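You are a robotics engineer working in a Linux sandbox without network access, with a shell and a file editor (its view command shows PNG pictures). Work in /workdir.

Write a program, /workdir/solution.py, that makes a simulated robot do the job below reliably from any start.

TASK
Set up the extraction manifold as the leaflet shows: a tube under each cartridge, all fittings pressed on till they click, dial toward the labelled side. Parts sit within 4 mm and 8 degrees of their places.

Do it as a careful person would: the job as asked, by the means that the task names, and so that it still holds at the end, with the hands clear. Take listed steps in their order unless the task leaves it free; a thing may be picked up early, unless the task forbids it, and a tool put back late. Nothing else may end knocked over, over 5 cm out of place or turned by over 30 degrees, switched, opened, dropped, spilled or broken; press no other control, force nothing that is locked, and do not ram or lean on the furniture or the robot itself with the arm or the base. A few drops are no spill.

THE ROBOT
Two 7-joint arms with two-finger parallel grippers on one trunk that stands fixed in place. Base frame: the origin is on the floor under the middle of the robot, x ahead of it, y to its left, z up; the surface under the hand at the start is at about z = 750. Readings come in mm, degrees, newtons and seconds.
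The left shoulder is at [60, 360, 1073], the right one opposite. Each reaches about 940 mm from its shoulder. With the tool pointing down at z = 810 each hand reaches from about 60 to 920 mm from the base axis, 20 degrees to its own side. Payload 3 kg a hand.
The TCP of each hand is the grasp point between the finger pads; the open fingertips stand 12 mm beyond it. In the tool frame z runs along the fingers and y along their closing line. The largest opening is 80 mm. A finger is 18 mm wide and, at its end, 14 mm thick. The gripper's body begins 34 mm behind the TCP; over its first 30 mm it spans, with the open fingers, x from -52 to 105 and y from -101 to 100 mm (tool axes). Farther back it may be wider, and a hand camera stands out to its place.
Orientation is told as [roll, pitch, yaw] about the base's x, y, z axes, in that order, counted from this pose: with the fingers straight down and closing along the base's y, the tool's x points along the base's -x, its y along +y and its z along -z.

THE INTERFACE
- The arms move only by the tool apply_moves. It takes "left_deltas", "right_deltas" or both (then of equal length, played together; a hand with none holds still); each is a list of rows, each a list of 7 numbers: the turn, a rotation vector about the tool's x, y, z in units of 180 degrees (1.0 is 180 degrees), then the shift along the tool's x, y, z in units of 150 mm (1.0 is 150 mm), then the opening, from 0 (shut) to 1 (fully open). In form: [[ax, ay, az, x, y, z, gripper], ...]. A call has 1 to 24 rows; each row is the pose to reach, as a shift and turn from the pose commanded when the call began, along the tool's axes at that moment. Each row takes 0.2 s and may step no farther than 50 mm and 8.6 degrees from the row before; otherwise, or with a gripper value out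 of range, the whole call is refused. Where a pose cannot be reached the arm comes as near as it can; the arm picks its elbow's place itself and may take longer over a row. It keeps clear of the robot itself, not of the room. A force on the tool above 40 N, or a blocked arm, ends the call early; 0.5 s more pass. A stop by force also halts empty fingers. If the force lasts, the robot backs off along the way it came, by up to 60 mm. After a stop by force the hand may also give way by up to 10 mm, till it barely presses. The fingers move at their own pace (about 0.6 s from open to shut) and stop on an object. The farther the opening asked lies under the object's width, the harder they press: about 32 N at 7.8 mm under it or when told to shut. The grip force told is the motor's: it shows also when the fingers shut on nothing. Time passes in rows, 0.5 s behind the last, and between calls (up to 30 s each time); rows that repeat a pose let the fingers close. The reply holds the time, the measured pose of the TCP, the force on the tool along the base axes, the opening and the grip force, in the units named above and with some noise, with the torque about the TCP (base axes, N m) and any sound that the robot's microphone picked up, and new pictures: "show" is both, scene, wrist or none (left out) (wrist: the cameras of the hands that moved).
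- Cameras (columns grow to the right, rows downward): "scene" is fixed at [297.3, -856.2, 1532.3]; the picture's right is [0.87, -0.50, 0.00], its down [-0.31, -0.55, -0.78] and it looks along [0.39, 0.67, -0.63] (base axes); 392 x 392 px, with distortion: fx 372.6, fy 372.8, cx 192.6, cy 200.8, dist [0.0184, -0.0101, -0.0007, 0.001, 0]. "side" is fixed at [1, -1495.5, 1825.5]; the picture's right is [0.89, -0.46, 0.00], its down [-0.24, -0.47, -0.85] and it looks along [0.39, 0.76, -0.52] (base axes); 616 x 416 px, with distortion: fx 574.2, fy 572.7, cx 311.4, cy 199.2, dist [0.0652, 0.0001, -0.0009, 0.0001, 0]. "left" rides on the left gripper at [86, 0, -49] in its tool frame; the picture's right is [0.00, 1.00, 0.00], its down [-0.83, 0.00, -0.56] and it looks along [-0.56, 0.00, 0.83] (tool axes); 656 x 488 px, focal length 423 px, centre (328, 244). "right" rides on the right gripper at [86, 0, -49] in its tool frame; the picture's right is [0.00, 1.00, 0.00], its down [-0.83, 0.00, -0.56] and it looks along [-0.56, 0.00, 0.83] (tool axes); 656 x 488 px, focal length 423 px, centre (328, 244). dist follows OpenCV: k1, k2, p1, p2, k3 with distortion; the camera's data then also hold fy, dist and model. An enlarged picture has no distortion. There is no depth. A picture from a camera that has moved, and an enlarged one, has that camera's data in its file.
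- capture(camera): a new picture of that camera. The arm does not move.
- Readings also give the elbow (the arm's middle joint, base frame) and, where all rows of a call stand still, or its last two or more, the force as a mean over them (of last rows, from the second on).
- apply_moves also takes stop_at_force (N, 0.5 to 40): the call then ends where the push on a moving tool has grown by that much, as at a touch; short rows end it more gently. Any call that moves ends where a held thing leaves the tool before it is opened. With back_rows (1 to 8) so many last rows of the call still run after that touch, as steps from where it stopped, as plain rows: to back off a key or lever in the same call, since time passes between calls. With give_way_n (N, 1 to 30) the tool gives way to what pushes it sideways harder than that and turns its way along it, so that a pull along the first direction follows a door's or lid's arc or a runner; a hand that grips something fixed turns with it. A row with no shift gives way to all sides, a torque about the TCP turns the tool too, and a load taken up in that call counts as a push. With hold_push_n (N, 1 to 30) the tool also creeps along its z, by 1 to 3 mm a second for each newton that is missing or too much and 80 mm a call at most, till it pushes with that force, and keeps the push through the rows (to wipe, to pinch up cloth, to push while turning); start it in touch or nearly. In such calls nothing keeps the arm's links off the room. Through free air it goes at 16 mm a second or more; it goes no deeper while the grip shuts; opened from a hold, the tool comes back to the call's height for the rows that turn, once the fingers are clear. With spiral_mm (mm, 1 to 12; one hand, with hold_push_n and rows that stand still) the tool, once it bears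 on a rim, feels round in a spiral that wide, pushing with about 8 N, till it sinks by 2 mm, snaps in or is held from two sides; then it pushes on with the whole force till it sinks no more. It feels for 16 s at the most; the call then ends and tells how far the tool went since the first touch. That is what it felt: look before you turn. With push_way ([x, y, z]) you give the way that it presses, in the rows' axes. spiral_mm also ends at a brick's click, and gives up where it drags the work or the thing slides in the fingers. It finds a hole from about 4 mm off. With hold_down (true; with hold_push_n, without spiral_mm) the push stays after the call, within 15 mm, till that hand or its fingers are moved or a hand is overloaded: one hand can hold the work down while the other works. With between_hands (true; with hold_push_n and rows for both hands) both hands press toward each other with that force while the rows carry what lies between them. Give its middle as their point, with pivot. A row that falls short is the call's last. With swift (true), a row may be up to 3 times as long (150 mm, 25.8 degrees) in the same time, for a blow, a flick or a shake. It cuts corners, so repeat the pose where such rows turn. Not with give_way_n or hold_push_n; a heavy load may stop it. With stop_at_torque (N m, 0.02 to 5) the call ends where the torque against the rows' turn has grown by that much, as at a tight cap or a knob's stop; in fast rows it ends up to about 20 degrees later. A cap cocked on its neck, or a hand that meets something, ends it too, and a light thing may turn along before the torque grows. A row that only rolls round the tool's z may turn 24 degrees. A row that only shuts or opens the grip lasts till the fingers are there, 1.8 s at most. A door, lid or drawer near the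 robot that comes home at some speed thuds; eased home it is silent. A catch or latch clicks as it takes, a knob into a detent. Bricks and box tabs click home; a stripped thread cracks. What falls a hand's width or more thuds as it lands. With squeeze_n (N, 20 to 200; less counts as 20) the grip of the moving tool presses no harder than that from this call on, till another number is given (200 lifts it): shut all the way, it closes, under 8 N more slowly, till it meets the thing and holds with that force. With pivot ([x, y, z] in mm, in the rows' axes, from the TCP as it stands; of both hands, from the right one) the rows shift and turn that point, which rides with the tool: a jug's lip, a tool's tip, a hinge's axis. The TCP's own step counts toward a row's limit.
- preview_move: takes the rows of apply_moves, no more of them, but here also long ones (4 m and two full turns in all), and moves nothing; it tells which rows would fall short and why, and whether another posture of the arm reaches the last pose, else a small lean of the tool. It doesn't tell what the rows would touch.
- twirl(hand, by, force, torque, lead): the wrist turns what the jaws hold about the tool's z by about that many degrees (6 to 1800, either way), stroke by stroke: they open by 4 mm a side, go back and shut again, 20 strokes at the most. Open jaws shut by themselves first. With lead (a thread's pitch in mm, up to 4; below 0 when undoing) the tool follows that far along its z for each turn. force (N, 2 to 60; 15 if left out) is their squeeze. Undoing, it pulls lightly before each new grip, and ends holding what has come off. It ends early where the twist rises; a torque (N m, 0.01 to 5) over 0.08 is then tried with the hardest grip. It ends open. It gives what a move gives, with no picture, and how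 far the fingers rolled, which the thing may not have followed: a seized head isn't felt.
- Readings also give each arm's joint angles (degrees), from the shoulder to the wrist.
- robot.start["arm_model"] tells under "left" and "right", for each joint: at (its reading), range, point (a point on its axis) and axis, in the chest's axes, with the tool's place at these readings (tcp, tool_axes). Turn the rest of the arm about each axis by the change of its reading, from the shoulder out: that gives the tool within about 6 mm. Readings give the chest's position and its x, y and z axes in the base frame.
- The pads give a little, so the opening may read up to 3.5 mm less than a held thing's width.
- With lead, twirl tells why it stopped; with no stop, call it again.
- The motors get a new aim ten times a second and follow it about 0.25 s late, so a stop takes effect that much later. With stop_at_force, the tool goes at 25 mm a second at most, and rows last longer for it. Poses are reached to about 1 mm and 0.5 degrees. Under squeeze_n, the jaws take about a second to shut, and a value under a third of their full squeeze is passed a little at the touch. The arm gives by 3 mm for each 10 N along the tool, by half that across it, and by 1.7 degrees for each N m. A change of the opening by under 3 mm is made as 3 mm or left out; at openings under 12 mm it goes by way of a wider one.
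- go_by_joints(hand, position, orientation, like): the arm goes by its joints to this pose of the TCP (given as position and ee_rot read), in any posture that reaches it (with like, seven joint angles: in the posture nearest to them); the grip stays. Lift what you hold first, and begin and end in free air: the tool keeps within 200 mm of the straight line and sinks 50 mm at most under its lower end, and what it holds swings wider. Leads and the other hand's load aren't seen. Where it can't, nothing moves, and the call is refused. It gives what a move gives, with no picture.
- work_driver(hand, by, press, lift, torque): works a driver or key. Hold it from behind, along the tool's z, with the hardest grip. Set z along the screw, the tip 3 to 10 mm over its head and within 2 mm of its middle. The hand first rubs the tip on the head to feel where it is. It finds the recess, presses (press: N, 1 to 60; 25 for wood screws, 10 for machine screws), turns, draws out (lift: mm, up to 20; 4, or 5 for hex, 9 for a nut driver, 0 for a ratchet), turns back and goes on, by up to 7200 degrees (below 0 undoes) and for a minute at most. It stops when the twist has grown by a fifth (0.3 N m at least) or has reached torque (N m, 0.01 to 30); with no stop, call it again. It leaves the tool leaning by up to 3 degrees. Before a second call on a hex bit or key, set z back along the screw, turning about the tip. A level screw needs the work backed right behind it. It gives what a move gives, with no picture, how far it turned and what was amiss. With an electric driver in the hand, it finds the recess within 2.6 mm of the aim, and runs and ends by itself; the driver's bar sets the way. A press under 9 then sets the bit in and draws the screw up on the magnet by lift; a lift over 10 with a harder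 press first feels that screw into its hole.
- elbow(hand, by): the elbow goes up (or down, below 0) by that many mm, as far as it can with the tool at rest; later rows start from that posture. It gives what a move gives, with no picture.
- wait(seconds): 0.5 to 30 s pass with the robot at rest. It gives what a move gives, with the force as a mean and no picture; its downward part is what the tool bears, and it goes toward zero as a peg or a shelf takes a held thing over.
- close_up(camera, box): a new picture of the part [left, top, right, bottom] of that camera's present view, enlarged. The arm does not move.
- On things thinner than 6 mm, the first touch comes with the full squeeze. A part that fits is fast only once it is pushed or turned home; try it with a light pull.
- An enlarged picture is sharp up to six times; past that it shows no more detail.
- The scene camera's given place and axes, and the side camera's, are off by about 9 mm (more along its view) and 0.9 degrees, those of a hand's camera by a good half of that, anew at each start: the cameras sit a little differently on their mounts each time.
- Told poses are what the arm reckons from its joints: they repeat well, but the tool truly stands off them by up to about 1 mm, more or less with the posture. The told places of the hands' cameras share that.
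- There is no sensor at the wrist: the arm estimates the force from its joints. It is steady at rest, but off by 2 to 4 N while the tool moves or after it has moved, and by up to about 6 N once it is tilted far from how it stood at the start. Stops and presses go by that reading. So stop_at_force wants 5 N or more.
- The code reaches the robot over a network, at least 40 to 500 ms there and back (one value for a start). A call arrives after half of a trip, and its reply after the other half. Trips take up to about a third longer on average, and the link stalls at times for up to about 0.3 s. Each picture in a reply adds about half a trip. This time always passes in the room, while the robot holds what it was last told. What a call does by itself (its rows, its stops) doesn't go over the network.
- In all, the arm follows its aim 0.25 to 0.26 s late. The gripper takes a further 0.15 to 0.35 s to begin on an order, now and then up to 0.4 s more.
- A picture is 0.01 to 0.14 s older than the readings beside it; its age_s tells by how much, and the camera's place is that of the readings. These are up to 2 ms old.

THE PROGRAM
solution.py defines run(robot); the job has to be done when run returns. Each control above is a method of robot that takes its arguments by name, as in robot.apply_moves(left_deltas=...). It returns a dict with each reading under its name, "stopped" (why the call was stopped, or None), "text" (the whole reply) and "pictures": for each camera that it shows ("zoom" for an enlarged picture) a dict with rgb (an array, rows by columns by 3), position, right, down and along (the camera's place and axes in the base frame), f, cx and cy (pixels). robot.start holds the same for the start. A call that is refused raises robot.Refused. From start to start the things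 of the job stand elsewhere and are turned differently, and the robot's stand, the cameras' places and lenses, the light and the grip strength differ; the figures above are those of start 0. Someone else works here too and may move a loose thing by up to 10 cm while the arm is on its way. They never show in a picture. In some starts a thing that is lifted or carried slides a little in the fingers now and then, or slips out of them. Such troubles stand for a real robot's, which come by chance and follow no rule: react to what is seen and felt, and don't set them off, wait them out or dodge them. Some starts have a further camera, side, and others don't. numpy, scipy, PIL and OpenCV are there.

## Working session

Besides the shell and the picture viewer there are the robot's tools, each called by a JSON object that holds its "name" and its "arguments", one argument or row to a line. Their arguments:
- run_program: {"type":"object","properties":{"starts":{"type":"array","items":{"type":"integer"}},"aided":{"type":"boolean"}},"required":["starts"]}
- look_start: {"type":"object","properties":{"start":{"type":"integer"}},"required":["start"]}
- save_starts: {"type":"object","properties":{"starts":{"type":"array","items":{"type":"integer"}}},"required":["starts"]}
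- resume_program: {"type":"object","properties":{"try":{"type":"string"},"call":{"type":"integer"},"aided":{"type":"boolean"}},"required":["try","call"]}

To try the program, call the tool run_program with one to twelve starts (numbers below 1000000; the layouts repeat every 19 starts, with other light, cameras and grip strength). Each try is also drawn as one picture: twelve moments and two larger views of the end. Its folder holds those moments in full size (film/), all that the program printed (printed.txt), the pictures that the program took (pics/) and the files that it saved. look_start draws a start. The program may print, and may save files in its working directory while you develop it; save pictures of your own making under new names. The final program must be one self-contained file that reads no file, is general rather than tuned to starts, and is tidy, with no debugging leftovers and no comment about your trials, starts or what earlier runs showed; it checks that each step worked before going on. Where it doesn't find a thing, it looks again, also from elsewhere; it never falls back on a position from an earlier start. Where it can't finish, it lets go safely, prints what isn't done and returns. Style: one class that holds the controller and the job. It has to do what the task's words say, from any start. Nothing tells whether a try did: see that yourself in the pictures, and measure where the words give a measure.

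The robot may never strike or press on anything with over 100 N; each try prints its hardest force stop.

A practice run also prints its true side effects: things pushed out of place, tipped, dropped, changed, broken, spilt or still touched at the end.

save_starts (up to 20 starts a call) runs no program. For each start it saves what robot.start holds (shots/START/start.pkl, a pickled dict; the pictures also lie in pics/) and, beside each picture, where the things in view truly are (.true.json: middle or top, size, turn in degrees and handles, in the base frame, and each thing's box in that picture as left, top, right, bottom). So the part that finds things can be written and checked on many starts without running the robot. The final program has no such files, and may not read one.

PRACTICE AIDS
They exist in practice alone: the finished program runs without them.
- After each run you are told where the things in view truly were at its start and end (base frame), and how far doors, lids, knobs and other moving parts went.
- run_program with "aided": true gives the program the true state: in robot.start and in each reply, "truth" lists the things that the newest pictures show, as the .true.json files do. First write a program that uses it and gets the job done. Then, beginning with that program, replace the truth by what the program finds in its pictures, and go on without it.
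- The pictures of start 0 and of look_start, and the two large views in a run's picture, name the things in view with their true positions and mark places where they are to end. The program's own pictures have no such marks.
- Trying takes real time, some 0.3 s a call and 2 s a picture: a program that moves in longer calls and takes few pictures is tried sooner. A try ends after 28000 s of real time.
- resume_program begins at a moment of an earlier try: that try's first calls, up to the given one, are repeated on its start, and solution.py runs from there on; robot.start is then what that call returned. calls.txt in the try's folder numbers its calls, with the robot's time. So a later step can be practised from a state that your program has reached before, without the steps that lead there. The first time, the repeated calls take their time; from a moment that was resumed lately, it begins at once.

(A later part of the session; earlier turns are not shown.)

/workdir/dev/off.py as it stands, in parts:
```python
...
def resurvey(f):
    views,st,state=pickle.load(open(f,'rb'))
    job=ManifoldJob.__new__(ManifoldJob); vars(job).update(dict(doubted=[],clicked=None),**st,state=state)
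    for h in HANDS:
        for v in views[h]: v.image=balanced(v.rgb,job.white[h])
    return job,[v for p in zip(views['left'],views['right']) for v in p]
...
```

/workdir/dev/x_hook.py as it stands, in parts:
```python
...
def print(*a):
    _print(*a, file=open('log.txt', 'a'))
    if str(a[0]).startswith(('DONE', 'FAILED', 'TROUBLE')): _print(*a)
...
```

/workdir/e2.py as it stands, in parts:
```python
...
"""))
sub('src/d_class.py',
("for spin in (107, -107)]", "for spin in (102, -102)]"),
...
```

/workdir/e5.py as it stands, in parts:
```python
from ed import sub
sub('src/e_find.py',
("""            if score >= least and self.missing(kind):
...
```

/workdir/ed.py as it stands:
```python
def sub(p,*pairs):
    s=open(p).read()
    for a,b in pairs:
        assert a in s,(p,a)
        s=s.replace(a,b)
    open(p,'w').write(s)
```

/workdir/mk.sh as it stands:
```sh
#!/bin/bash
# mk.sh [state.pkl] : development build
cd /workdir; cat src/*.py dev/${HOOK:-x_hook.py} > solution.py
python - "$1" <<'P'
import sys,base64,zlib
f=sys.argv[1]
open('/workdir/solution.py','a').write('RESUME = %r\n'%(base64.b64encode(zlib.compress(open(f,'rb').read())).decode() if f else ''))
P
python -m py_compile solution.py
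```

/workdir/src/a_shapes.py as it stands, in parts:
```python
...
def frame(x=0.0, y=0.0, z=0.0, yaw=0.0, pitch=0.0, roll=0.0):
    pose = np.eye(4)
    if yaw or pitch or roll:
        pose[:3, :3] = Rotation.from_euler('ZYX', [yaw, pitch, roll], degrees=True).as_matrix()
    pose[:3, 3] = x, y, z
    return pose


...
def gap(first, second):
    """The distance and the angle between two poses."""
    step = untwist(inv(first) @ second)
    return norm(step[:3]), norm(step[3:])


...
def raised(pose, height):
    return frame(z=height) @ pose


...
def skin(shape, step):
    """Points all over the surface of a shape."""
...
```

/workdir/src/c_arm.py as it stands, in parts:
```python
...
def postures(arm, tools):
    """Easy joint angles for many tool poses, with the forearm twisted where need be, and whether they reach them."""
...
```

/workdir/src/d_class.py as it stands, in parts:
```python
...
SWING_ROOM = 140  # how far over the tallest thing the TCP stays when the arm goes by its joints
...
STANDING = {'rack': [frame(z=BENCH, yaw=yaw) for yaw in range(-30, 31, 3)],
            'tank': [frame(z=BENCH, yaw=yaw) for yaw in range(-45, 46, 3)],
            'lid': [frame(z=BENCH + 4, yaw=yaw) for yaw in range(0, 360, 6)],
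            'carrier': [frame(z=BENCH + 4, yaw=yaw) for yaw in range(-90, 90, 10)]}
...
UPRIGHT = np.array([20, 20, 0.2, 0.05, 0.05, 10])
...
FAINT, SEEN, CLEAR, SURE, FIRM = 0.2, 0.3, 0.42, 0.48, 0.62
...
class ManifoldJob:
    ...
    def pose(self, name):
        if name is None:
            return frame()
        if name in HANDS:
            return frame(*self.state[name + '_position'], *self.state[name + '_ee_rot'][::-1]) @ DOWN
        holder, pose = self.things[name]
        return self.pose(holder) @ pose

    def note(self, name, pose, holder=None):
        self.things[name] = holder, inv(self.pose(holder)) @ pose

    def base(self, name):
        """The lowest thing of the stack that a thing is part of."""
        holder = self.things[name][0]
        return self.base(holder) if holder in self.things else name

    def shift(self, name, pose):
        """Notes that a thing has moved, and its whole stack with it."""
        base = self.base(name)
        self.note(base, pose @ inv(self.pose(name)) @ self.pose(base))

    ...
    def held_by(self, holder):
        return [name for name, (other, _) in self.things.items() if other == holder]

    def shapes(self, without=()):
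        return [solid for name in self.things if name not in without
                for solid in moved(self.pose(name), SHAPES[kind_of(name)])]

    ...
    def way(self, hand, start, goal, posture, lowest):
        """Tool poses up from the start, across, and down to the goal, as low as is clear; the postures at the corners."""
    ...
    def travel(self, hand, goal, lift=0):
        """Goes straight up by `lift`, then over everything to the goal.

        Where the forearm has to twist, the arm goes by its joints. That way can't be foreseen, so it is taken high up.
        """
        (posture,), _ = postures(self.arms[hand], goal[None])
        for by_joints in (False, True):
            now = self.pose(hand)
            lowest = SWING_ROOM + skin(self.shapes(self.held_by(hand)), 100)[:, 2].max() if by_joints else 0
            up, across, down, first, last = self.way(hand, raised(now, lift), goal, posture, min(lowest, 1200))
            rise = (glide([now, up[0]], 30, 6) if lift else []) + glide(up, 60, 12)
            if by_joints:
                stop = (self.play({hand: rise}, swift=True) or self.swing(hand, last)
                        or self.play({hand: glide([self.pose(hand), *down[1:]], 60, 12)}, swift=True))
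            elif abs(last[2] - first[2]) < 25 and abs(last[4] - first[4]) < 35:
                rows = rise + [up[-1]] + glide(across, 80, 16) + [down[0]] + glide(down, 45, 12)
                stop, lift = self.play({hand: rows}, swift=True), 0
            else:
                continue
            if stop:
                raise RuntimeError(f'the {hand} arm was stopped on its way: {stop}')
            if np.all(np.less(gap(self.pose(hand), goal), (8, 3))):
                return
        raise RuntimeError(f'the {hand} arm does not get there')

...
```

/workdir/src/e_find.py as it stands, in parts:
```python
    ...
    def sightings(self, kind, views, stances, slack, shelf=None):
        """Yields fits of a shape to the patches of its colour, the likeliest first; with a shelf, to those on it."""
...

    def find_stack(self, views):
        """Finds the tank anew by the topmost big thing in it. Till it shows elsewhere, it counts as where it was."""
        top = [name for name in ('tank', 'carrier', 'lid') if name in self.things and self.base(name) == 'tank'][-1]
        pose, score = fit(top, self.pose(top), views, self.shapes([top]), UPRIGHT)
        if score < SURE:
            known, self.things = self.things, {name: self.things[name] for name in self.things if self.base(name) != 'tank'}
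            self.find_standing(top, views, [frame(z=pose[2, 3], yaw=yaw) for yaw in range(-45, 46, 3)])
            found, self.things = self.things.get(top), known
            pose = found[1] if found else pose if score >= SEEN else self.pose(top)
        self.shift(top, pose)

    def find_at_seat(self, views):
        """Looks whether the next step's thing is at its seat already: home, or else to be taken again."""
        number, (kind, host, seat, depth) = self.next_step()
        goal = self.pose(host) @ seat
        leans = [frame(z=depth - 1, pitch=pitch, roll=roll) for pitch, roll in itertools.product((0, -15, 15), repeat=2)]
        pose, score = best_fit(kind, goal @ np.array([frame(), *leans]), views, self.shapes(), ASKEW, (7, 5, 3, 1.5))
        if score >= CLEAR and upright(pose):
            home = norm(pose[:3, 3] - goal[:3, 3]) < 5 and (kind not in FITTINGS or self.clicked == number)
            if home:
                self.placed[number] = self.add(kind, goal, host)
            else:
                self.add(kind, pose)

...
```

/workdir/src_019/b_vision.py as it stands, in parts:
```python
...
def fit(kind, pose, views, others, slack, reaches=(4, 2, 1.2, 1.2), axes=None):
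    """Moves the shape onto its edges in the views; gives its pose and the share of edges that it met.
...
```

View /workdir/v.png

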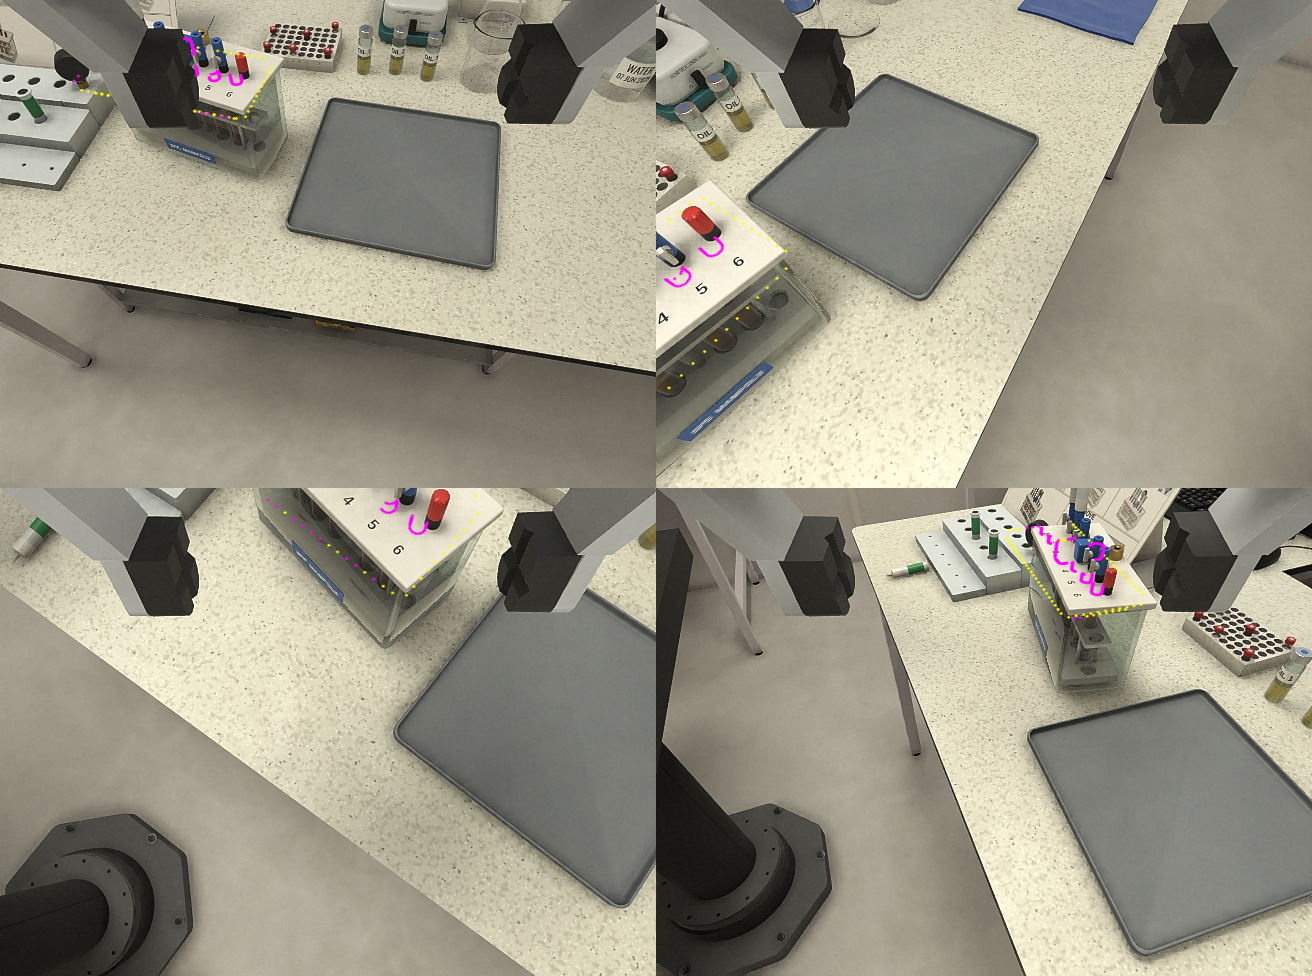

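```bash
cd /workdir; export OMP_NUM_THREADS=1 OPENBLAS_NUM_THREADS=1; cat > e6.py <<'E'
from ed import sub
s=open('src/e_find.py').read()
a=s.index('    def find_stack'); b=s.index('    def find_at_seat')
s=s[:a]+'''    def find_stack(self, views):
        """Finds the tank anew, where it was or where a label shows; the topmost big thing in it tells which is right."""
        top = [name for name in ('tank', 'carrier', 'lid') if name in self.things and self.base(name) == 'tank'][-1]
        best, places = (self.pose(top), SEEN), [self.pose('tank')]
        known, self.things = self.things, {name: self.things[name] for name in self.things if self.base(name) != 'tank'}
        places += [each[0] for each in itertools.islice(self.sightings('tank', views, np.array(STANDING['tank']), UPRIGHT), 3)]
        self.things = known
        for place in places:
            self.note('tank', place)
            found = fit(top, self.pose(top), views, self.shapes([top]), UPRIGHT, (7, 4, 2, 1.2, 1.2))
            best = max(best, found, key=lambda each: each[1])
        self.shift(top, best[0])

'''+s[b:]
open('src/e_find.py','w').write(s)
sub('src/d_class.py',("""            lowest = SWING_ROOM + skin(self.shapes(self.held_by(hand)), 100)[:, 2].max() if by_joints else 0
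            up, across, down, first, last = self.way(hand, raised(now, lift), goal, posture, min(lowest, 1200))
""","""            up, across, down, first, last = self.way(hand, raised(now, lift), goal, posture, by_joints * min(high, 1200))
"""),("""        (posture,), _ = postures(self.arms[hand], goal[None])
""","""        (posture,), _ = postures(self.arms[hand], goal[None])
        tops = [pose[2, 3] + np.abs(pose[2, :3]) @ half for *_, pose, half in self.shapes(self.held_by(hand))]
        high = max(tops, default=np.inf) + SWING_ROOM
"""))
E
python e6.py; cat > t80.py <<'E'
exec(open('/workdir/dev/off.py').read())
for f in sorted(glob.glob('runs/019_start*/survey*.pkl')):
    job,V=resurvey(f)
    if 'tank' not in job.things: continue
    top = [name for name in ('tank', 'carrier', 'lid') if name in job.things and job.base(name) == 'tank'][-1]
    p=job.pose(top); t0=time.time(); job.find_stack(V); t=time.time()-t0
    sc=fit(top,job.pose(top),V,job.shapes([top]),UPRIGHT*0+.01,(1.2,))[1]
    # moved on purpose
    q=job.pose(top); job.note('tank',job.pose('tank')@frame(30,-40,0,8)); job.find_stack(V)
    print(f[14:-4],top,len(job.placed),'moved %.1f %.1f'%gap(p,q),'sc %.2f t%.1f'%(sc,t),'refound %.1f %.1f'%gap(q,job.pose(top)),flush=True)
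E
python t80.py
```

```text
100/survey0042 tank 0 moved 0.5 0.2 sc 0.35 t0.6 refound 0.0 0.0
100/survey0287 lid 9 moved 1.0 0.3 sc 0.55 t1.3 refound 0.0 0.0
100/survey0513 lid 15 moved 0.1 0.4 sc 0.51 t0.8 refound 0.1 0.0
101/survey0169 lid 7 moved 0.7 0.4 sc 0.52 t0.9 refound 0.0 0.0
102/survey0428 lid 15 moved 0.6 0.5 sc 0.68 t1.0 refound 0.0 0.0
102/survey0514 lid 18 moved 0.5 0.5 sc 0.62 t0.9 refound 0.0 0.0
102/survey0530 lid 18 moved 0.2 0.0 sc 0.65 t0.9 refound 0.1 0.0
102/survey0546 lid 18 moved 0.2 0.0 sc 0.72 t1.0 refound 0.0 0.0
102/survey0562 lid 18 moved 0.2 0.0 sc 0.66 t0.8 refound 0.0 0.0
103/survey0065 tank 0 moved 0.3 0.0 sc 0.64 t0.6 refound 0.0 0.0
103/survey0249 lid 7 moved 0.6 0.2 sc 0.65 t0.8 refound 0.3 0.1
103/survey0578 lid 15 moved 1.1 0.4 sc 0.68 t0.8 refound 0.3 0.2
104/survey0272 lid 8 moved 0.9 0.0 sc 0.49 t1.2 refound 0.0 0.0
104/survey0453 lid 11 moved 1.5 0.0 sc 0.51 t0.9 refound 0.0 0.0
104/survey0588 lid 14 moved 0.5 0.2 sc 0.49 t1.0 refound 0.0 0.0
105/survey0372 lid 9 moved 1.4 0.2 sc 0.60 t1.0 refound 0.0 0.0
105/survey0443 lid 10 moved 1.2 0.1 sc 0.69 t1.0 refound 0.1 0.0
106/survey0099 tank 0 moved 2.3 0.3 sc 0.41 t0.7 refound 0.0 0.0
106/survey0142 tank 0 moved 3.8 0.7 sc 0.37 t0.6 refound 0.1 0.0
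106/survey0194 carrier 2 moved 3.2 0.0 sc 0.41 t0.6 refound 0.0 0.0
106/survey0227 carrier 3 moved 0.1 0.0 sc 0.50 t0.6 refound 0.1 0.0
106/survey0261 carrier 3 moved 0.5 0.2 sc 0.39 t0.7 refound 0.0 0.0
107/survey0093 tank 0 moved 0.6 0.1 sc 0.42 t0.5 refound 0.0 0.0
107/survey0151 tank 0 moved 0.3 0.0 sc 0.38 t0.6 refound 0.1 0.0
107/survey0191 carrier 1 moved 2.0 0.3 sc 0.50 t0.6 refound 0.0 0.0
107/survey0205 carrier 1 moved 0.5 0.1 sc 0.54 t0.5 refound 0.2 0.0
107/survey0221 carrier 1 moved 0.3 0.0 sc 0.52 t0.4 refound 0.2 0.0
108/survey0056 tank 0 moved 0.1 0.0 sc 0.44 t0.6 refound 0.0 0.0
108/survey0205 lid 7 moved 0.4 0.2 sc 0.49 t0.4 refound 0.0 0.0
108/survey0294 lid 8 moved 0.1 0.2 sc 0.48 t0.5 refound 0.0 0.0
108/survey0498 lid 12 moved 1.6 0.0 sc 0.47 t1.1 refound 0.1 0.0
109/survey0056 tank 0 moved 0.1 0.0 sc 0.59 t0.5 refound 0.0 0.0
109/survey0181 tank 0 moved 0.0 0.0 sc 0.58 t0.7 refound 0.0 0.0
109/survey0679 lid 16 moved 1.3 0.2 sc 0.63 t0.8 refound 0.5 0.1
109/survey0728 lid 16 moved 0.5 0.0 sc 0.56 t1.0 refound 0.5 0.2
109/survey0757 lid 17 moved 0.8 0.2 sc 0.65 t0.9 refound 0.7 0.1
114/survey0052 tank 0 moved 0.4 0.1 sc 0.61 t0.6 refound 0.0 0.0
114/survey0091 tank 0 moved 0.2 0.1 sc 0.62 t0.7 refound 0.0 0.0
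114/survey0191 carrier 3 moved 1.3 0.1 sc 0.54 t0.8 refound 0.0 0.0
114/survey0252 carrier 3 moved 2.6 0.3 sc 0.53 t0.6 refound 0.0 0.0
114/survey0743 lid 15 moved 23.2 8.7 sc 0.53 t0.7 refound 0.0 0.0
115/survey0348 lid 10 moved 1.0 0.4 sc 0.56 t0.8 refound 0.3 0.0
115/survey0378 lid 10 moved 0.4 0.1 sc 0.48 t0.7 refound 0.4 0.2
115/survey0410 lid 10 moved 0.4 0.2 sc 0.50 t0.7 refound 0.4 0.2
115/survey0446 lid 10 moved 3.3 1.1 sc 0.50 t0.8 refound 0.5 0.2
```

```bash
cd /workdir; ./mk.sh; tail -c 300 solution.py
```

```text
n(job.placed) == len(STEPS) else 'FAILED gave up step %d' % len(job.placed), 't%.0f' % job.state['time_s'])
    except BaseException as e:
        print('FAILED step', len(job.placed), repr(e)[:200], '' if isinstance(e, KeyboardInterrupt) else traceback.format_exc().splitlines()[-6:-1])
RESUME = ''
```

{"name": "run_program", "arguments": {
  "starts": [110,111,112,113,116,117,118,119,120,121,122,123]
}}

```text
start 110: the program ran to its end; ended at 948 s after 583 calls; force stops 0; side effects: none; picture: runs/022_start110/film.png
truly, at the start (base frame, mm): glass manifold tank middle [624.0, -101.0, 811.0], turned -96.0 degrees; white tube carrier middle [533.0, -401.0, 805.0], turned -81.0 degrees; white manifold lid middle [646.0, -382.0, 775.0], turned -81.0 degrees; amber test tube middle [646.0, 294.0, 804.0], turned -90.0 degrees; amber test tube middle [646.0, 252.0, 804.0], turned -90.0 degrees; amber test tube middle [646.0, 210.0, 804.0], turned -90.0 degrees; amber test tube middle [646.0, 168.0, 804.0], turned -90.0 degrees; amber test tube middle [646.0, 126.0, 804.0], turned -90.0 degrees; blue stopcock middle [505.0, -28.0, 755.0], turned -38.0 degrees; green sorbent cartridge middle [400.0, 271.0,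 757.0], turned 103.0 degrees; blue stopcock middle [412.0, 93.0, 755.0], turned -15.0 degrees; green sorbent cartridge middle [582.0, 360.0, 759.0], turned -21.0 degrees; blue stopcock middle [443.0, -82.0, 755.0], turned 155.0 degrees; green sorbent cartridge middle [580.0, 210.0, 792.0], turned -90.0 degrees; blue stopcock middle [510.0, -200.0, 755.0], turned 63.0 degrees; green sorbent cartridge middle [580.0, 168.0, 792.0], turned -90.0 degrees
truly, at the end (base frame, mm): glass manifold tank middle [624.0, -101.0, 811.0], turned -96.0 degrees; white tube carrier middle [623.0, -111.0, 809.0], turned -96.0 degrees; white manifold lid middle [624.0, -112.0, 885.0], turned -96.0 degrees; amber test tube middle [617.0, -164.0, 812.0], turned -141.0 degrees; amber test tube middle [621.0, -135.0, 812.0], turned -126.0 degrees; amber test tube middle [626.0, -86.0, 812.0], turned -125.0 degrees; amber test tube middle [629.0, -59.0, 812.0], turned -96.0 degrees; amber test tube middle [631.0, -30.0, 812.0], turned -96.0 degrees; blue stopcock middle [623.0, -87.0, 902.0], turned -91.0 degrees; green sorbent cartridge middle [626.0, -87.0, 950.0], turned -104.0 degrees; blue stopcock middle [618.0, -136.0, 902.0], turned -97.0 degrees; green sorbent cartridge middle [621.0, -136.0, 950.0], turned 54.0 degrees; blue stopcock middle [615.0, -164.0, 903.0], turned -96.0 degrees; green sorbent cartridge middle [619.0, -165.0, 950.0], turned -141.0 degrees; blue stopcock middle [629.0, -31.0, 902.0], turned -97.0 degrees; green sorbent cartridge middle [629.0, -59.0, 950.0], turned -111.0 degrees
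TROUBLE step 0 call 18 the stopcock is not where it should be
TROUBLE step 0 call 48 the right arm was stopped on its way: it found no way there; nothing moved
TROUBLE step 9 call 270 the left arm does not get there
TROUBLE step 12 call 401 the right arm does not get there
DONE t948

start 111: the program ran to its end; ended at 1031 s after 615 calls; force stops 1, the hardest at 40 N; side effects: none; picture: runs/022_start111/film.png
truly, at the start (base frame, mm): glass manifold tank middle [620.0, -250.0, 811.0], turned -90.0 degrees; white tube carrier middle [525.0, -578.0, 805.0], turned -70.0 degrees; white manifold lid middle [634.0, -539.0, 775.0], turned -70.0 degrees; amber test tube middle [646.0, 144.0, 804.0], turned -90.0 degrees; amber test tube middle [646.0, 102.0, 804.0], turned -90.0 degrees; amber test tube middle [646.0, 60.0, 804.0], turned -90.0 degrees; amber test tube middle [646.0, 18.0, 804.0], turned -90.0 degrees; amber test tube middle [646.0, -24.0, 804.0], turned -90.0 degrees; blue stopcock middle [504.0, -122.0, 755.0], turned -171.0 degrees; green sorbent cartridge middle [466.0, -177.0, 759.0], turned 13.0 degrees; blue stopcock middle [504.0, 213.0, 755.0], turned -5.0 degrees; green sorbent cartridge middle [437.0, -89.0, 759.0], turned -114.0 degrees; blue stopcock middle [603.0, -111.0, 755.0], turned -81.0 degrees; green sorbent cartridge middle [580.0, 60.0, 792.0], turned -90.0 degrees; blue stopcock middle [451.0, -296.0, 755.0], turned 11.0 degrees; green sorbent cartridge middle [580.0, 18.0, 792.0], turned -90.0 degrees
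truly, at the end (base frame, mm): glass manifold tank middle [621.0, -250.0, 811.0], turned -90.0 degrees; white tube carrier middle [622.0, -262.0, 809.0], turned -90.0 degrees; white manifold lid middle [622.0, -260.0, 885.0], turned -90.0 degrees; amber test tube middle [622.0, -315.0, 812.0], turned -90.0 degrees; amber test tube middle [622.0, -287.0, 812.0], turned -89.0 degrees; amber test tube middle [622.0, -237.0, 812.0], turned -88.0 degrees; amber test tube middle [622.0, -209.0, 812.0], turned -75.0 degrees; amber test tube middle [622.0, -181.0, 812.0], turned -75.0 degrees; blue stopcock middle [618.0, -285.0, 902.0], turned -88.0 degrees; green sorbent cartridge middle [623.0, -235.0, 950.0], turned 178.0 degrees; blue stopcock middle [618.0, -313.0, 902.0], turned -90.0 degrees; green sorbent cartridge middle [622.0, -285.0, 950.0], turned 167.0 degrees; blue stopcock middle [619.0, -179.0, 902.0], turned -91.0 degrees; green sorbent cartridge middle [622.0, -313.0, 950.0], turned -47.0 degrees; blue stopcock middle [619.0, -207.0, 903.0], turned -92.0 degrees; green sorbent cartridge middle [623.0, -207.0, 950.0], turned -108.0 degrees
TROUBLE step 0 call 43 the stopcock is not where it should be
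TROUBLE step 0 call 125 the right arm was stopped on its way: stopped in row 5 (right hand): the held thing left the tool; the command
TROUBLE step 11 call 381 the hand met something on its way to the stopcock
DONE t1030

start 112: the program ran to its end; ended at 1027 s after 590 calls; force stops 1, the hardest at 40 N; side effects: none; picture: runs/022_start112/film.png
truly, at the start (base frame, mm): glass manifold tank middle [718.0, -231.0, 811.0], turned -92.0 degrees; white tube carrier middle [620.0, -553.0, 805.0], turned -89.0 degrees; white manifold lid middle [735.0, -551.0, 775.0], turned -89.0 degrees; amber test tube middle [746.0, 144.0, 804.0], turned -90.0 degrees; amber test tube middle [746.0, 102.0, 804.0], turned -90.0 degrees; amber test tube middle [746.0, 60.0, 804.0], turned -90.0 degrees; amber test tube middle [746.0, 18.0, 804.0], turned -90.0 degrees; amber test tube middle [746.0, -24.0, 804.0], turned -90.0 degrees; blue stopcock middle [694.0, 226.0, 755.0], turned 2.0 degrees; green sorbent cartridge middle [535.0, 138.0, 759.0], turned -80.0 degrees; blue stopcock middle [532.0, -78.0, 755.0], turned 128.0 degrees; green sorbent cartridge middle [592.0, -213.0, 759.0], turned 24.0 degrees; blue stopcock middle [590.0, 199.0, 755.0], turned 89.0 degrees; green sorbent cartridge middle [680.0, 60.0, 792.0], turned -90.0 degrees; blue stopcock middle [528.0, 56.0, 755.0], turned -56.0 degrees; green sorbent cartridge middle [680.0, 18.0, 792.0], turned -90.0 degrees
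truly, at the end (base frame, mm): glass manifold tank middle [719.0, -231.0, 811.0], turned -92.0 degrees; white tube carrier middle [720.0, -243.0, 809.0], turned -92.0 degrees; white manifold lid middle [719.0, -241.0, 885.0], turned -92.0 degrees; amber test tube middle [718.0, -296.0, 812.0], turned -61.0 degrees; amber test tube middle [718.0, -268.0, 812.0], turned -63.0 degrees; amber test tube middle [721.0, -218.0, 812.0], turned -62.0 degrees; amber test tube middle [722.0, -191.0, 812.0], turned -77.0 degrees; amber test tube middle [723.0, -162.0, 812.0], turned -77.0 degrees; blue stopcock middle [714.0, -294.0, 903.0], turned -92.0 degrees; green sorbent cartridge middle [718.0, -266.0, 950.0], turned 43.0 degrees; blue stopcock middle [717.0, -216.0, 902.0], turned -91.0 degrees; green sorbent cartridge middle [718.0, -294.0, 950.0], turned 172.0 degrees; blue stopcock middle [715.0, -266.0, 902.0], turned -92.0 degrees; green sorbent cartridge middle [720.0, -216.0, 950.0], turned -153.0 degrees; blue stopcock middle [718.0, -160.0, 902.0], turned -93.0 degrees; green sorbent cartridge middle [721.0, -188.0, 950.0], turned -107.0 degrees
TROUBLE step 10 call 295 the stopcock is not where it should be
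TROUBLE step 10 call 315 the left arm was stopped on its way: it found no way there; nothing moved
TROUBLE step 10 call 333 the left arm was stopped on its way: it found no way there; nothing moved
DONE t1026

start 113: the program ran to its end; ended at 780 s after 459 calls; force stops 0; side effects: none; picture: runs/022_start113/film.png
truly, at the start (base frame, mm): glass manifold tank middle [773.0, -207.0, 811.0], turned -89.0 degrees; white tube carrier middle [687.0, -484.0, 805.0], turned -89.0 degrees; white manifold lid middle [802.0, -482.0, 775.0], turned -89.0 degrees; amber test tube middle [796.0, 194.0, 804.0], turned -90.0 degrees; amber test tube middle [796.0, 152.0, 804.0], turned -90.0 degrees; amber test tube middle [796.0, 110.0, 804.0], turned -90.0 degrees; amber test tube middle [796.0, 68.0, 804.0], turned -90.0 degrees; amber test tube middle [796.0, 26.0, 804.0], turned -90.0 degrees; blue stopcock middle [592.0, 147.0, 755.0], turned -9.0 degrees; green sorbent cartridge middle [737.0, 288.0, 759.0], turned -162.0 degrees; blue stopcock middle [567.0, 257.0, 755.0], turned -176.0 degrees; green sorbent cartridge middle [672.0, -82.0, 759.0], turned -165.0 degrees; blue stopcock middle [579.0, -42.0, 755.0], turned 52.0 degrees; green sorbent cartridge middle [730.0, 110.0, 792.0], turned -90.0 degrees; blue stopcock middle [670.0, -153.0, 755.0], turned -46.0 degrees; green sorbent cartridge middle [730.0, 68.0, 792.0], turned -90.0 degrees
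truly, at the end (base frame, mm): glass manifold tank middle [748.0, -213.0, 811.0], turned -89.0 degrees; white tube carrier middle [747.0, -225.0, 809.0], turned -89.0 degrees; white manifold lid middle [748.0, -224.0, 885.0], turned -89.0 degrees; amber test tube middle [748.0, -279.0, 812.0], turned -79.0 degrees; amber test tube middle [748.0, -249.0, 812.0], turned -74.0 degrees; amber test tube middle [748.0, -200.0, 812.0], turned 165.0 degrees; amber test tube middle [746.0, -173.0, 812.0], turned -44.0 degrees; amber test tube middle [746.0, -144.0, 812.0], turned -60.0 degrees; blue stopcock middle [744.0, -172.0, 903.0], turned -90.0 degrees; green sorbent cartridge middle [737.0, 288.0, 759.0], turned -162.0 degrees; blue stopcock middle [744.0, -200.0, 902.0], turned -89.0 degrees; green sorbent cartridge middle [594.0, -90.0, 759.0], turned 100.0 degrees; blue stopcock middle [617.0, -5.0, 763.0], turned -130.0 degrees; green sorbent cartridge middle [730.0, 110.0, 792.0], turned -90.0 degrees; blue stopcock middle [743.0, -144.0, 903.0], turned -89.0 degrees; green sorbent cartridge middle [730.0, 68.0, 792.0], turned -90.0 degrees
TROUBLE step 0 call 47 the cartridge is not where it should be
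TROUBLE step 6 call 224 the left arm was stopped on its way: stopped in row 6 (left hand): the held thing left the tool; the commanded
TROUBLE step 9 call 313 the stopcock is not where it should be
TROUBLE step 10 call 376 the stopcock is not where it should be
TROUBLE step 11 call 442 the left arm was stopped on its way: stopped (left hand): the held thing left the tool; the commanded pose is 
TROUBLE step 11 call 459 no stopcock is to be seen
FAILED step 11 KeyboardInterrupt('too many')

start 116: the program ran to its end; ended at 1097 s after 567 calls; force stops 0; side effects: none; picture: runs/022_start116/film.png
truly, at the start (base frame, mm): glass manifold tank middle [671.0, -225.0, 811.0], turned -91.0 degrees; white tube carrier middle [563.0, -502.0, 805.0], turned -88.0 degrees; white manifold lid middle [678.0, -498.0, 775.0], turned -88.0 degrees; amber test tube middle [696.0, 194.0, 804.0], turned -90.0 degrees; amber test tube middle [696.0, 152.0, 804.0], turned -90.0 degrees; amber test tube middle [696.0, 110.0, 804.0], turned -90.0 degrees; amber test tube middle [696.0, 68.0, 804.0], turned -90.0 degrees; amber test tube middle [696.0, 26.0, 804.0], turned -90.0 degrees; blue stopcock middle [669.0, 250.0, 755.0], turned 59.0 degrees; green sorbent cartridge middle [481.0, -72.0, 759.0], turned 6.0 degrees; blue stopcock middle [494.0, 2.0, 755.0], turned -118.0 degrees; green sorbent cartridge middle [480.0, -118.0, 759.0], turned 173.0 degrees; blue stopcock middle [521.0, -301.0, 755.0], turned -108.0 degrees; green sorbent cartridge middle [630.0, 110.0, 792.0], turned -90.0 degrees; blue stopcock middle [459.0, 131.0, 755.0], turned -175.0 degrees; green sorbent cartridge middle [630.0, 68.0, 792.0], turned -90.0 degrees
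truly, at the end (base frame, mm): glass manifold tank middle [672.0, -225.0, 811.0], turned -92.0 degrees; white tube carrier middle [673.0, -237.0, 809.0], turned -92.0 degrees; white manifold lid middle [673.0, -235.0, 885.0], turned -92.0 degrees; amber test tube middle [671.0, -291.0, 812.0], turned -46.0 degrees; amber test tube middle [672.0, -262.0, 812.0], turned -47.0 degrees; amber test tube middle [673.0, -212.0, 812.0], turned -76.0 degrees; amber test tube middle [674.0, -184.0, 812.0], turned -76.0 degrees; amber test tube middle [675.0, -156.0, 812.0], turned -77.0 degrees; blue stopcock middle [668.0, -288.0, 903.0], turned -92.0 degrees; green sorbent cartridge middle [674.0, -210.0, 950.0], turned 119.0 degrees; blue stopcock middle [671.0, -182.0, 903.0], turned -93.0 degrees; green sorbent cartridge middle [672.0, -260.0, 950.0], turned -118.0 degrees; blue stopcock middle [672.0, -154.0, 902.0], turned -91.0 degrees; green sorbent cartridge middle [672.0, -287.0, 950.0], turned -48.0 degrees; blue stopcock middle [669.0, -260.0, 902.0], turned -91.0 degrees; green sorbent cartridge middle [674.0, -181.0, 950.0], turned -94.0 degrees
TROUBLE step 8 call 206 the right arm does not get there
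TROUBLE step 12 call 365 the left arm was stopped on its way: it found no way there; nothing moved
DONE t1097

start 117: the program ran to its end; ended at 1014 s after 562 calls; force stops 0; side effects: none; picture: runs/022_start117/film.png
truly, at the start (base frame, mm): glass manifold tank middle [666.0, -155.0, 811.0], turned -88.0 degrees; white tube carrier middle [577.0, -438.0, 805.0], turned -89.0 degrees; white manifold lid middle [692.0, -437.0, 775.0], turned -89.0 degrees; amber test tube middle [696.0, 244.0, 804.0], turned -90.0 degrees; amber test tube middle [696.0, 202.0, 804.0], turned -90.0 degrees; amber test tube middle [696.0, 160.0, 804.0], turned -90.0 degrees; amber test tube middle [696.0, 118.0, 804.0], turned -90.0 degrees; amber test tube middle [696.0, 76.0, 804.0], turned -90.0 degrees; blue stopcock middle [515.0, 240.0, 755.0], turned -2.0 degrees; green sorbent cartridge middle [464.0, 268.0, 759.0], turned 99.0 degrees; blue stopcock middle [553.0, -116.0, 755.0], turned 116.0 degrees; green sorbent cartridge middle [474.0, 129.0, 759.0], turned 50.0 degrees; blue stopcock middle [465.0, 29.0, 755.0], turned -19.0 degrees; green sorbent cartridge middle [630.0, 160.0, 792.0], turned -90.0 degrees; blue stopcock middle [511.0, -44.0, 755.0], turned 131.0 degrees; green sorbent cartridge middle [630.0, 118.0, 792.0], turned -90.0 degrees
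truly, at the end (base frame, mm): glass manifold tank middle [667.0, -155.0, 811.0], turned -88.0 degrees; white tube carrier middle [667.0, -166.0, 809.0], turned -88.0 degrees; white manifold lid middle [668.0, -165.0, 885.0], turned -88.0 degrees; amber test tube middle [670.0, -220.0, 812.0], turned -88.0 degrees; amber test tube middle [669.0, -191.0, 812.0], turned -89.0 degrees; amber test tube middle [666.0, -141.0, 812.0], turned -118.0 degrees; amber test tube middle [666.0, -113.0, 812.0], turned -117.0 degrees; amber test tube middle [665.0, -86.0, 812.0], turned -73.0 degrees; blue stopcock middle [666.0, -218.0, 902.0], turned -87.0 degrees; green sorbent cartridge middle [669.0, -190.0, 950.0], turned 3.0 degrees; blue stopcock middle [662.0, -84.0, 902.0], turned -87.0 degrees; green sorbent cartridge middle [667.0, -140.0, 950.0], turned 31.0 degrees; blue stopcock middle [663.0, -112.0, 903.0], turned -87.0 degrees; green sorbent cartridge middle [670.0, -218.0, 950.0], turned -44.0 degrees; blue stopcock middle [665.0, -190.0, 902.0], turned -87.0 degrees; green sorbent cartridge middle [666.0, -112.0, 950.0], turned -104.0 degrees
TROUBLE step 10 call 316 the stopcock is not where it should be
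DONE t1014

start 118: the program ran to its end; ended at 1321 s after 714 calls; force stops 1, the hardest at 40 N; side effects: none; picture: runs/022_start118/film.png
truly, at the start (base frame, mm): glass manifold tank middle [566.0, -205.0, 811.0], turned -90.0 degrees; white tube carrier middle [467.0, -526.0, 805.0], turned -93.0 degrees; white manifold lid middle [582.0, -532.0, 775.0], turned -93.0 degrees; amber test tube middle [596.0, 194.0, 804.0], turned -90.0 degrees; amber test tube middle [596.0, 152.0, 804.0], turned -90.0 degrees; amber test tube middle [596.0, 110.0, 804.0], turned -90.0 degrees; amber test tube middle [596.0, 68.0, 804.0], turned -90.0 degrees; amber test tube middle [596.0, 26.0, 804.0], turned -90.0 degrees; blue stopcock middle [385.0, 25.0, 755.0], turned 14.0 degrees; green sorbent cartridge middle [369.0, 78.0, 759.0], turned 30.0 degrees; blue stopcock middle [379.0, 143.0, 755.0], turned -44.0 degrees; green sorbent cartridge middle [443.0, 235.0, 759.0], turned -153.0 degrees; blue stopcock middle [418.0, -73.0, 755.0], turned 18.0 degrees; green sorbent cartridge middle [530.0, 110.0, 792.0], turned -90.0 degrees; blue stopcock middle [481.0, -91.0, 755.0], turned 164.0 degrees; green sorbent cartridge middle [530.0, 68.0, 792.0], turned -90.0 degrees
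truly, at the end (base frame, mm): glass manifold tank middle [566.0, -205.0, 811.0], turned -90.0 degrees; white tube carrier middle [566.0, -217.0, 809.0], turned -90.0 degrees; white manifold lid middle [567.0, -216.0, 885.0], turned -90.0 degrees; amber test tube middle [566.0, -270.0, 812.0], turned -89.0 degrees; amber test tube middle [567.0, -243.0, 812.0], turned -89.0 degrees; amber test tube middle [566.0, -193.0, 812.0], turned -89.0 degrees; amber test tube middle [566.0, -165.0, 812.0], turned -90.0 degrees; amber test tube middle [566.0, -137.0, 812.0], turned -75.0 degrees; blue stopcock middle [564.0, -269.0, 902.0], turned -91.0 degrees; green sorbent cartridge middle [567.0, -191.0, 950.0], turned 26.0 degrees; blue stopcock middle [564.0, -191.0, 902.0], turned -94.0 degrees; green sorbent cartridge middle [567.0, -241.0, 950.0], turned -4.0 degrees; blue stopcock middle [564.0, -241.0, 902.0], turned -93.0 degrees; green sorbent cartridge middle [567.0, -269.0, 950.0], turned -152.0 degrees; blue stopcock middle [564.0, -134.0, 903.0], turned -92.0 degrees; green sorbent cartridge middle [568.0, -163.0, 952.0], turned -92.0 degrees
TROUBLE step 0 call 26 the stopcock was missed
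TROUBLE step 15 call 510 the stopcock is not where it was
TROUBLE step 16 call 584 the cartridge does not go in
TROUBLE step 16 call 603 the cartridge does not go in
DONE t1321

start 119: the program ran to its end; ended at 1096 s after 689 calls; force stops 0; side effects: none; picture: runs/022_start119/film.png
truly, at the start (base frame, mm): glass manifold tank middle [617.0, -87.0, 811.0], turned -94.0 degrees; white tube carrier middle [525.0, -395.0, 805.0], turned -95.0 degrees; white manifold lid middle [639.0, -404.0, 775.0], turned -95.0 degrees; amber test tube middle [646.0, 294.0, 804.0], turned -90.0 degrees; amber test tube middle [646.0, 252.0, 804.0], turned -90.0 degrees; amber test tube middle [646.0, 210.0, 804.0], turned -90.0 degrees; amber test tube middle [646.0, 168.0, 804.0], turned -90.0 degrees; amber test tube middle [646.0, 126.0, 804.0], turned -90.0 degrees; blue stopcock middle [446.0, 257.0, 755.0], turned 95.0 degrees; green sorbent cartridge middle [607.0, 350.0, 759.0], turned -165.0 degrees; blue stopcock middle [395.0, 185.0, 755.0], turned 167.0 degrees; green sorbent cartridge middle [442.0, 87.0, 759.0], turned -49.0 degrees; blue stopcock middle [445.0, -15.0, 755.0], turned 14.0 degrees; green sorbent cartridge middle [580.0, 210.0, 792.0], turned -90.0 degrees; blue stopcock middle [465.0, 129.0, 755.0], turned -17.0 degrees; green sorbent cartridge middle [580.0, 168.0, 792.0], turned -90.0 degrees
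truly, at the end (base frame, mm): glass manifold tank middle [618.0, -87.0, 811.0], turned -94.0 degrees; white tube carrier middle [617.0, -97.0, 809.0], turned -94.0 degrees; white manifold lid middle [618.0, -98.0, 885.0], turned -94.0 degrees; amber test tube middle [613.0, -150.0, 812.0], turned -140.0 degrees; amber test tube middle [616.0, -122.0, 812.0], turned -124.0 degrees; amber test tube middle [618.0, -72.0, 812.0], turned -124.0 degrees; amber test tube middle [621.0, -45.0, 812.0], turned -95.0 degrees; amber test tube middle [623.0, -16.0, 812.0], turned -93.0 degrees; blue stopcock middle [613.0, -123.0, 903.0], turned -93.0 degrees; green sorbent cartridge middle [616.0, -123.0, 950.0], turned 92.0 degrees; blue stopcock middle [620.0, -17.0, 902.0], turned -96.0 degrees; green sorbent cartridge middle [620.0, -73.0, 950.0], turned 58.0 degrees; blue stopcock middle [618.0, -45.0, 903.0], turned -95.0 degrees; green sorbent cartridge middle [614.0, -151.0, 950.0], turned -140.0 degrees; blue stopcock middle [616.0, -73.0, 902.0], turned -93.0 degrees; green sorbent cartridge middle [621.0, -45.0, 950.0], turned -113.0 degrees
TROUBLE step 0 call 26 the plug was missed
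TROUBLE step 7 call 204 the right arm was stopped on its way: it found no way there; nothing moved
TROUBLE step 7 call 224 the right arm was stopped on its way: it found no way there; nothing moved
TROUBLE step 9 call 341 the right arm was stopped on its way: it found no way there; nothing moved
TROUBLE step 18 call 630 the gauge is not seen in the jaws
DONE t1096

start 120: the program ran to its end; ended at 995 s after 534 calls; force stops 0; side effects: none; picture: runs/022_start120/film.png
truly, at the start (base frame, mm): glass manifold tank middle [623.0, -220.0, 811.0], turned -94.0 degrees; white tube carrier middle [516.0, -510.0, 805.0], turned -90.0 degrees; white manifold lid middle [631.0, -509.0, 775.0], turned -90.0 degrees; amber test tube middle [646.0, 194.0, 804.0], turned -90.0 degrees; amber test tube middle [646.0, 152.0, 804.0], turned -90.0 degrees; amber test tube middle [646.0, 110.0, 804.0], turned -90.0 degrees; amber test tube middle [646.0, 68.0, 804.0], turned -90.0 degrees; amber test tube middle [646.0, 26.0, 804.0], turned -90.0 degrees; blue stopcock middle [424.0, 232.0, 755.0], turned -141.0 degrees; green sorbent cartridge middle [626.0, 273.0, 759.0], turned 165.0 degrees; blue stopcock middle [493.0, 262.0, 755.0], turned 131.0 degrees; green sorbent cartridge middle [439.0, -203.0, 759.0], turned -167.0 degrees; blue stopcock middle [436.0, 160.0, 755.0], turned -20.0 degrees; green sorbent cartridge middle [580.0, 110.0, 792.0], turned -90.0 degrees; blue stopcock middle [553.0, 272.0, 755.0], turned -88.0 degrees; green sorbent cartridge middle [580.0, 68.0, 792.0], turned -90.0 degrees
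truly, at the end (base frame, mm): glass manifold tank middle [624.0, -220.0, 811.0], turned -94.0 degrees; white tube carrier middle [623.0, -232.0, 809.0], turned -94.0 degrees; white manifold lid middle [624.0, -231.0, 885.0], turned -94.0 degrees; amber test tube middle [620.0, -285.0, 812.0], turned -79.0 degrees; amber test tube middle [621.0, -257.0, 812.0], turned -94.0 degrees; amber test tube middle [625.0, -207.0, 812.0], turned -94.0 degrees; amber test tube middle [626.0, -179.0, 812.0], turned -79.0 degrees; amber test tube middle [628.0, -151.0, 812.0], turned -79.0 degrees; blue stopcock middle [622.0, -206.0, 902.0], turned -93.0 degrees; green sorbent cartridge middle [622.0, -256.0, 950.0], turned 22.0 degrees; blue stopcock middle [619.0, -255.0, 902.0], turned -96.0 degrees; green sorbent cartridge middle [626.0, -206.0, 950.0], turned 10.0 degrees; blue stopcock middle [624.0, -178.0, 902.0], turned -89.0 degrees; green sorbent cartridge middle [620.0, -283.0, 950.0], turned -67.0 degrees; blue stopcock middle [617.0, -283.0, 902.0], turned -95.0 degrees; green sorbent cartridge middle [627.0, -178.0, 950.0], turned -107.0 degrees
TROUBLE step 10 call 257 the left arm does not get there
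DONE t994

start 121: the program ran to its end; ended at 1071 s after 611 calls; force stops 0; side effects: none; picture: runs/022_start121/film.png
truly, at the start (base frame, mm): glass manifold tank middle [720.0, -273.0, 811.0], turned -90.0 degrees; white tube carrier middle [635.0, -558.0, 805.0], turned -88.0 degrees; white manifold lid middle [750.0, -553.0, 775.0], turned -88.0 degrees; amber test tube middle [746.0, 144.0, 804.0], turned -90.0 degrees; amber test tube middle [746.0, 102.0, 804.0], turned -90.0 degrees; amber test tube middle [746.0, 60.0, 804.0], turned -90.0 degrees; amber test tube middle [746.0, 18.0, 804.0], turned -90.0 degrees; amber test tube middle [746.0, -24.0, 804.0], turned -90.0 degrees; blue stopcock middle [673.0, 233.0, 755.0], turned 140.0 degrees; green sorbent cartridge middle [553.0, -25.0, 763.0], turned -172.0 degrees; blue stopcock middle [529.0, 159.0, 755.0], turned -148.0 degrees; green sorbent cartridge middle [550.0, 225.0, 759.0], turned -41.0 degrees; blue stopcock middle [596.0, -266.0, 755.0], turned 101.0 degrees; green sorbent cartridge middle [680.0, 60.0, 792.0], turned -90.0 degrees; blue stopcock middle [613.0, -207.0, 755.0], turned 36.0 degrees; green sorbent cartridge middle [680.0, 18.0, 792.0], turned -90.0 degrees
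truly, at the end (base frame, mm): glass manifold tank middle [751.0, -230.0, 811.0], turned -91.0 degrees; white tube carrier middle [749.0, -242.0, 809.0], turned -91.0 degrees; white manifold lid middle [751.0, -241.0, 885.0], turned -91.0 degrees; amber test tube middle [748.0, -295.0, 812.0], turned -61.0 degrees; amber test tube middle [749.0, -267.0, 812.0], turned -61.0 degrees; amber test tube middle [749.0, -217.0, 812.0], turned -60.0 degrees; amber test tube middle [750.0, -190.0, 812.0], turned -76.0 degrees; amber test tube middle [750.0, -162.0, 812.0], turned -76.0 degrees; blue stopcock middle [747.0, -266.0, 903.0], turned -91.0 degrees; green sorbent cartridge middle [681.0, -23.0, 822.0], turned 175.0 degrees; blue stopcock middle [748.0, -216.0, 903.0], turned -89.0 degrees; green sorbent cartridge middle [550.0, 225.0, 759.0], turned -41.0 degrees; blue stopcock middle [749.0, -160.0, 902.0], turned -91.0 degrees; green sorbent cartridge middle [680.0, 60.0, 792.0], turned -90.0 degrees; blue stopcock middle [747.0, -294.0, 903.0], turned -89.0 degrees; green sorbent cartridge middle [752.0, -188.0, 950.0], turned -106.0 degrees
TROUBLE step 0 call 38 the stopcock was missed
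TROUBLE step 15 call 532 the hand met something on its way to the cartridge
TROUBLE step 15 call 550 the cartridge is not where it should be
TROUBLE step 15 call 569 the hand met something on its way to the cartridge
TROUBLE step 15 call 592 the hand met something on its way to the cartridge
TROUBLE step 15 call 610 the cartridge is not where it should be
FAILED step 15 KeyboardInterrupt('too many')

start 122: the program ran to its end; ended at 981 s after 569 calls; force stops 0; side effects: none; picture: runs/022_start122/film.png
truly, at the start (base frame, mm): glass manifold tank middle [770.0, -250.0, 811.0], turned -90.0 degrees; white tube carrier middle [661.0, -550.0, 805.0], turned -92.0 degrees; white manifold lid middle [776.0, -554.0, 775.0], turned -92.0 degrees; amber test tube middle [796.0, 144.0, 804.0], turned -90.0 degrees; amber test tube middle [796.0, 102.0, 804.0], turned -90.0 degrees; amber test tube middle [796.0, 60.0, 804.0], turned -90.0 degrees; amber test tube middle [796.0, 18.0, 804.0], turned -90.0 degrees; amber test tube middle [796.0, -24.0, 804.0], turned -90.0 degrees; blue stopcock middle [559.0, 95.0, 755.0], turned 129.0 degrees; green sorbent cartridge middle [629.0, -211.0, 759.0], turned 63.0 degrees; blue stopcock middle [647.0, -307.0, 755.0], turned 17.0 degrees; green sorbent cartridge middle [755.0, 208.0, 759.0], turned 151.0 degrees; blue stopcock middle [593.0, -42.0, 755.0], turned 75.0 degrees; green sorbent cartridge middle [730.0, 60.0, 792.0], turned -90.0 degrees; blue stopcock middle [685.0, 198.0, 755.0], turned -148.0 degrees; green sorbent cartridge middle [730.0, 18.0, 792.0], turned -90.0 degrees
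truly, at the end (base frame, mm): glass manifold tank middle [754.0, -253.0, 811.0], turned -90.0 degrees; white tube carrier middle [755.0, -266.0, 809.0], turned -90.0 degrees; white manifold lid middle [756.0, -263.0, 885.0], turned -90.0 degrees; amber test tube middle [756.0, -319.0, 812.0], turned -32.0 degrees; amber test tube middle [755.0, -291.0, 812.0], turned -45.0 degrees; amber test tube middle [755.0, -240.0, 812.0], turned -29.0 degrees; amber test tube middle [755.0, -213.0, 812.0], turned -60.0 degrees; amber test tube middle [756.0, -185.0, 812.0], turned -60.0 degrees; blue stopcock middle [752.0, -316.0, 902.0], turned -89.0 degrees; green sorbent cartridge middle [755.0, -316.0, 950.0], turned 176.0 degrees; blue stopcock middle [752.0, -182.0, 902.0], turned -90.0 degrees; green sorbent cartridge middle [755.0, -288.0, 950.0], turned -151.0 degrees; blue stopcock middle [752.0, -288.0, 903.0], turned -90.0 degrees; green sorbent cartridge middle [755.0, -238.0, 950.0], turned -72.0 degrees; blue stopcock middle [752.0, -210.0, 902.0], turned -90.0 degrees; green sorbent cartridge middle [756.0, -210.0, 950.0], turned -107.0 degrees
TROUBLE step 9 call 278 the left arm was stopped on its way: stopped in row 9 (left hand): the held thing left the tool; the commanded
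DONE t981

start 123: the program ran to its end; ended at 903 s after 566 calls; force stops 0; side effects: none; picture: runs/022_start123/film.png
truly, at the start (base frame, mm): glass manifold tank middle [668.0, -291.0, 811.0], turned -93.0 degrees; white tube carrier middle [582.0, -645.0, 805.0], turned -71.0 degrees; white manifold lid middle [691.0, -607.0, 775.0], turned -71.0 degrees; amber test tube middle [696.0, 94.0, 804.0], turned -90.0 degrees; amber test tube middle [696.0, 52.0, 804.0], turned -90.0 degrees; amber test tube middle [696.0, 10.0, 804.0], turned -90.0 degrees; amber test tube middle [696.0, -32.0, 804.0], turned -90.0 degrees; amber test tube middle [696.0, -74.0, 804.0], turned -90.0 degrees; blue stopcock middle [646.0, 182.0, 755.0], turned -161.0 degrees; green sorbent cartridge middle [509.0, -31.0, 763.0], turned 70.0 degrees; blue stopcock middle [582.0, 149.0, 755.0], turned -47.0 degrees; green sorbent cartridge middle [502.0, 122.0, 759.0], turned 21.0 degrees; blue stopcock middle [495.0, -51.0, 755.0], turned -91.0 degrees; green sorbent cartridge middle [630.0, 10.0, 792.0], turned -90.0 degrees; blue stopcock middle [478.0, -106.0, 755.0], turned 157.0 degrees; green sorbent cartridge middle [630.0, -32.0, 792.0], turned -90.0 degrees
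truly, at the end (base frame, mm): glass manifold tank middle [669.0, -291.0, 811.0], turned -93.0 degrees; white tube carrier middle [669.0, -303.0, 809.0], turned -93.0 degrees; white manifold lid middle [669.0, -301.0, 885.0], turned -93.0 degrees; amber test tube middle [667.0, -356.0, 812.0], turned -79.0 degrees; amber test tube middle [667.0, -329.0, 812.0], turned -78.0 degrees; amber test tube middle [670.0, -278.0, 812.0], turned -78.0 degrees; amber test tube middle [672.0, -251.0, 812.0], turned -78.0 degrees; amber test tube middle [673.0, -223.0, 812.0], turned -78.0 degrees; blue stopcock middle [669.0, -248.0, 903.0], turned -92.0 degrees; green sorbent cartridge middle [670.0, -276.0, 950.0], turned 83.0 degrees; blue stopcock middle [663.0, -354.0, 903.0], turned -91.0 degrees; green sorbent cartridge middle [669.0, -326.0, 950.0], turned 126.0 degrees; blue stopcock middle [665.0, -326.0, 903.0], turned -93.0 degrees; green sorbent cartridge middle [667.0, -354.0, 950.0], turned -64.0 degrees; blue stopcock middle [667.0, -276.0, 902.0], turned -92.0 degrees; green sorbent cartridge middle [672.0, -248.0, 950.0], turned -109.0 degrees
TROUBLE step 15 call 453 the cartridge is not where it should be
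DONE t903
```

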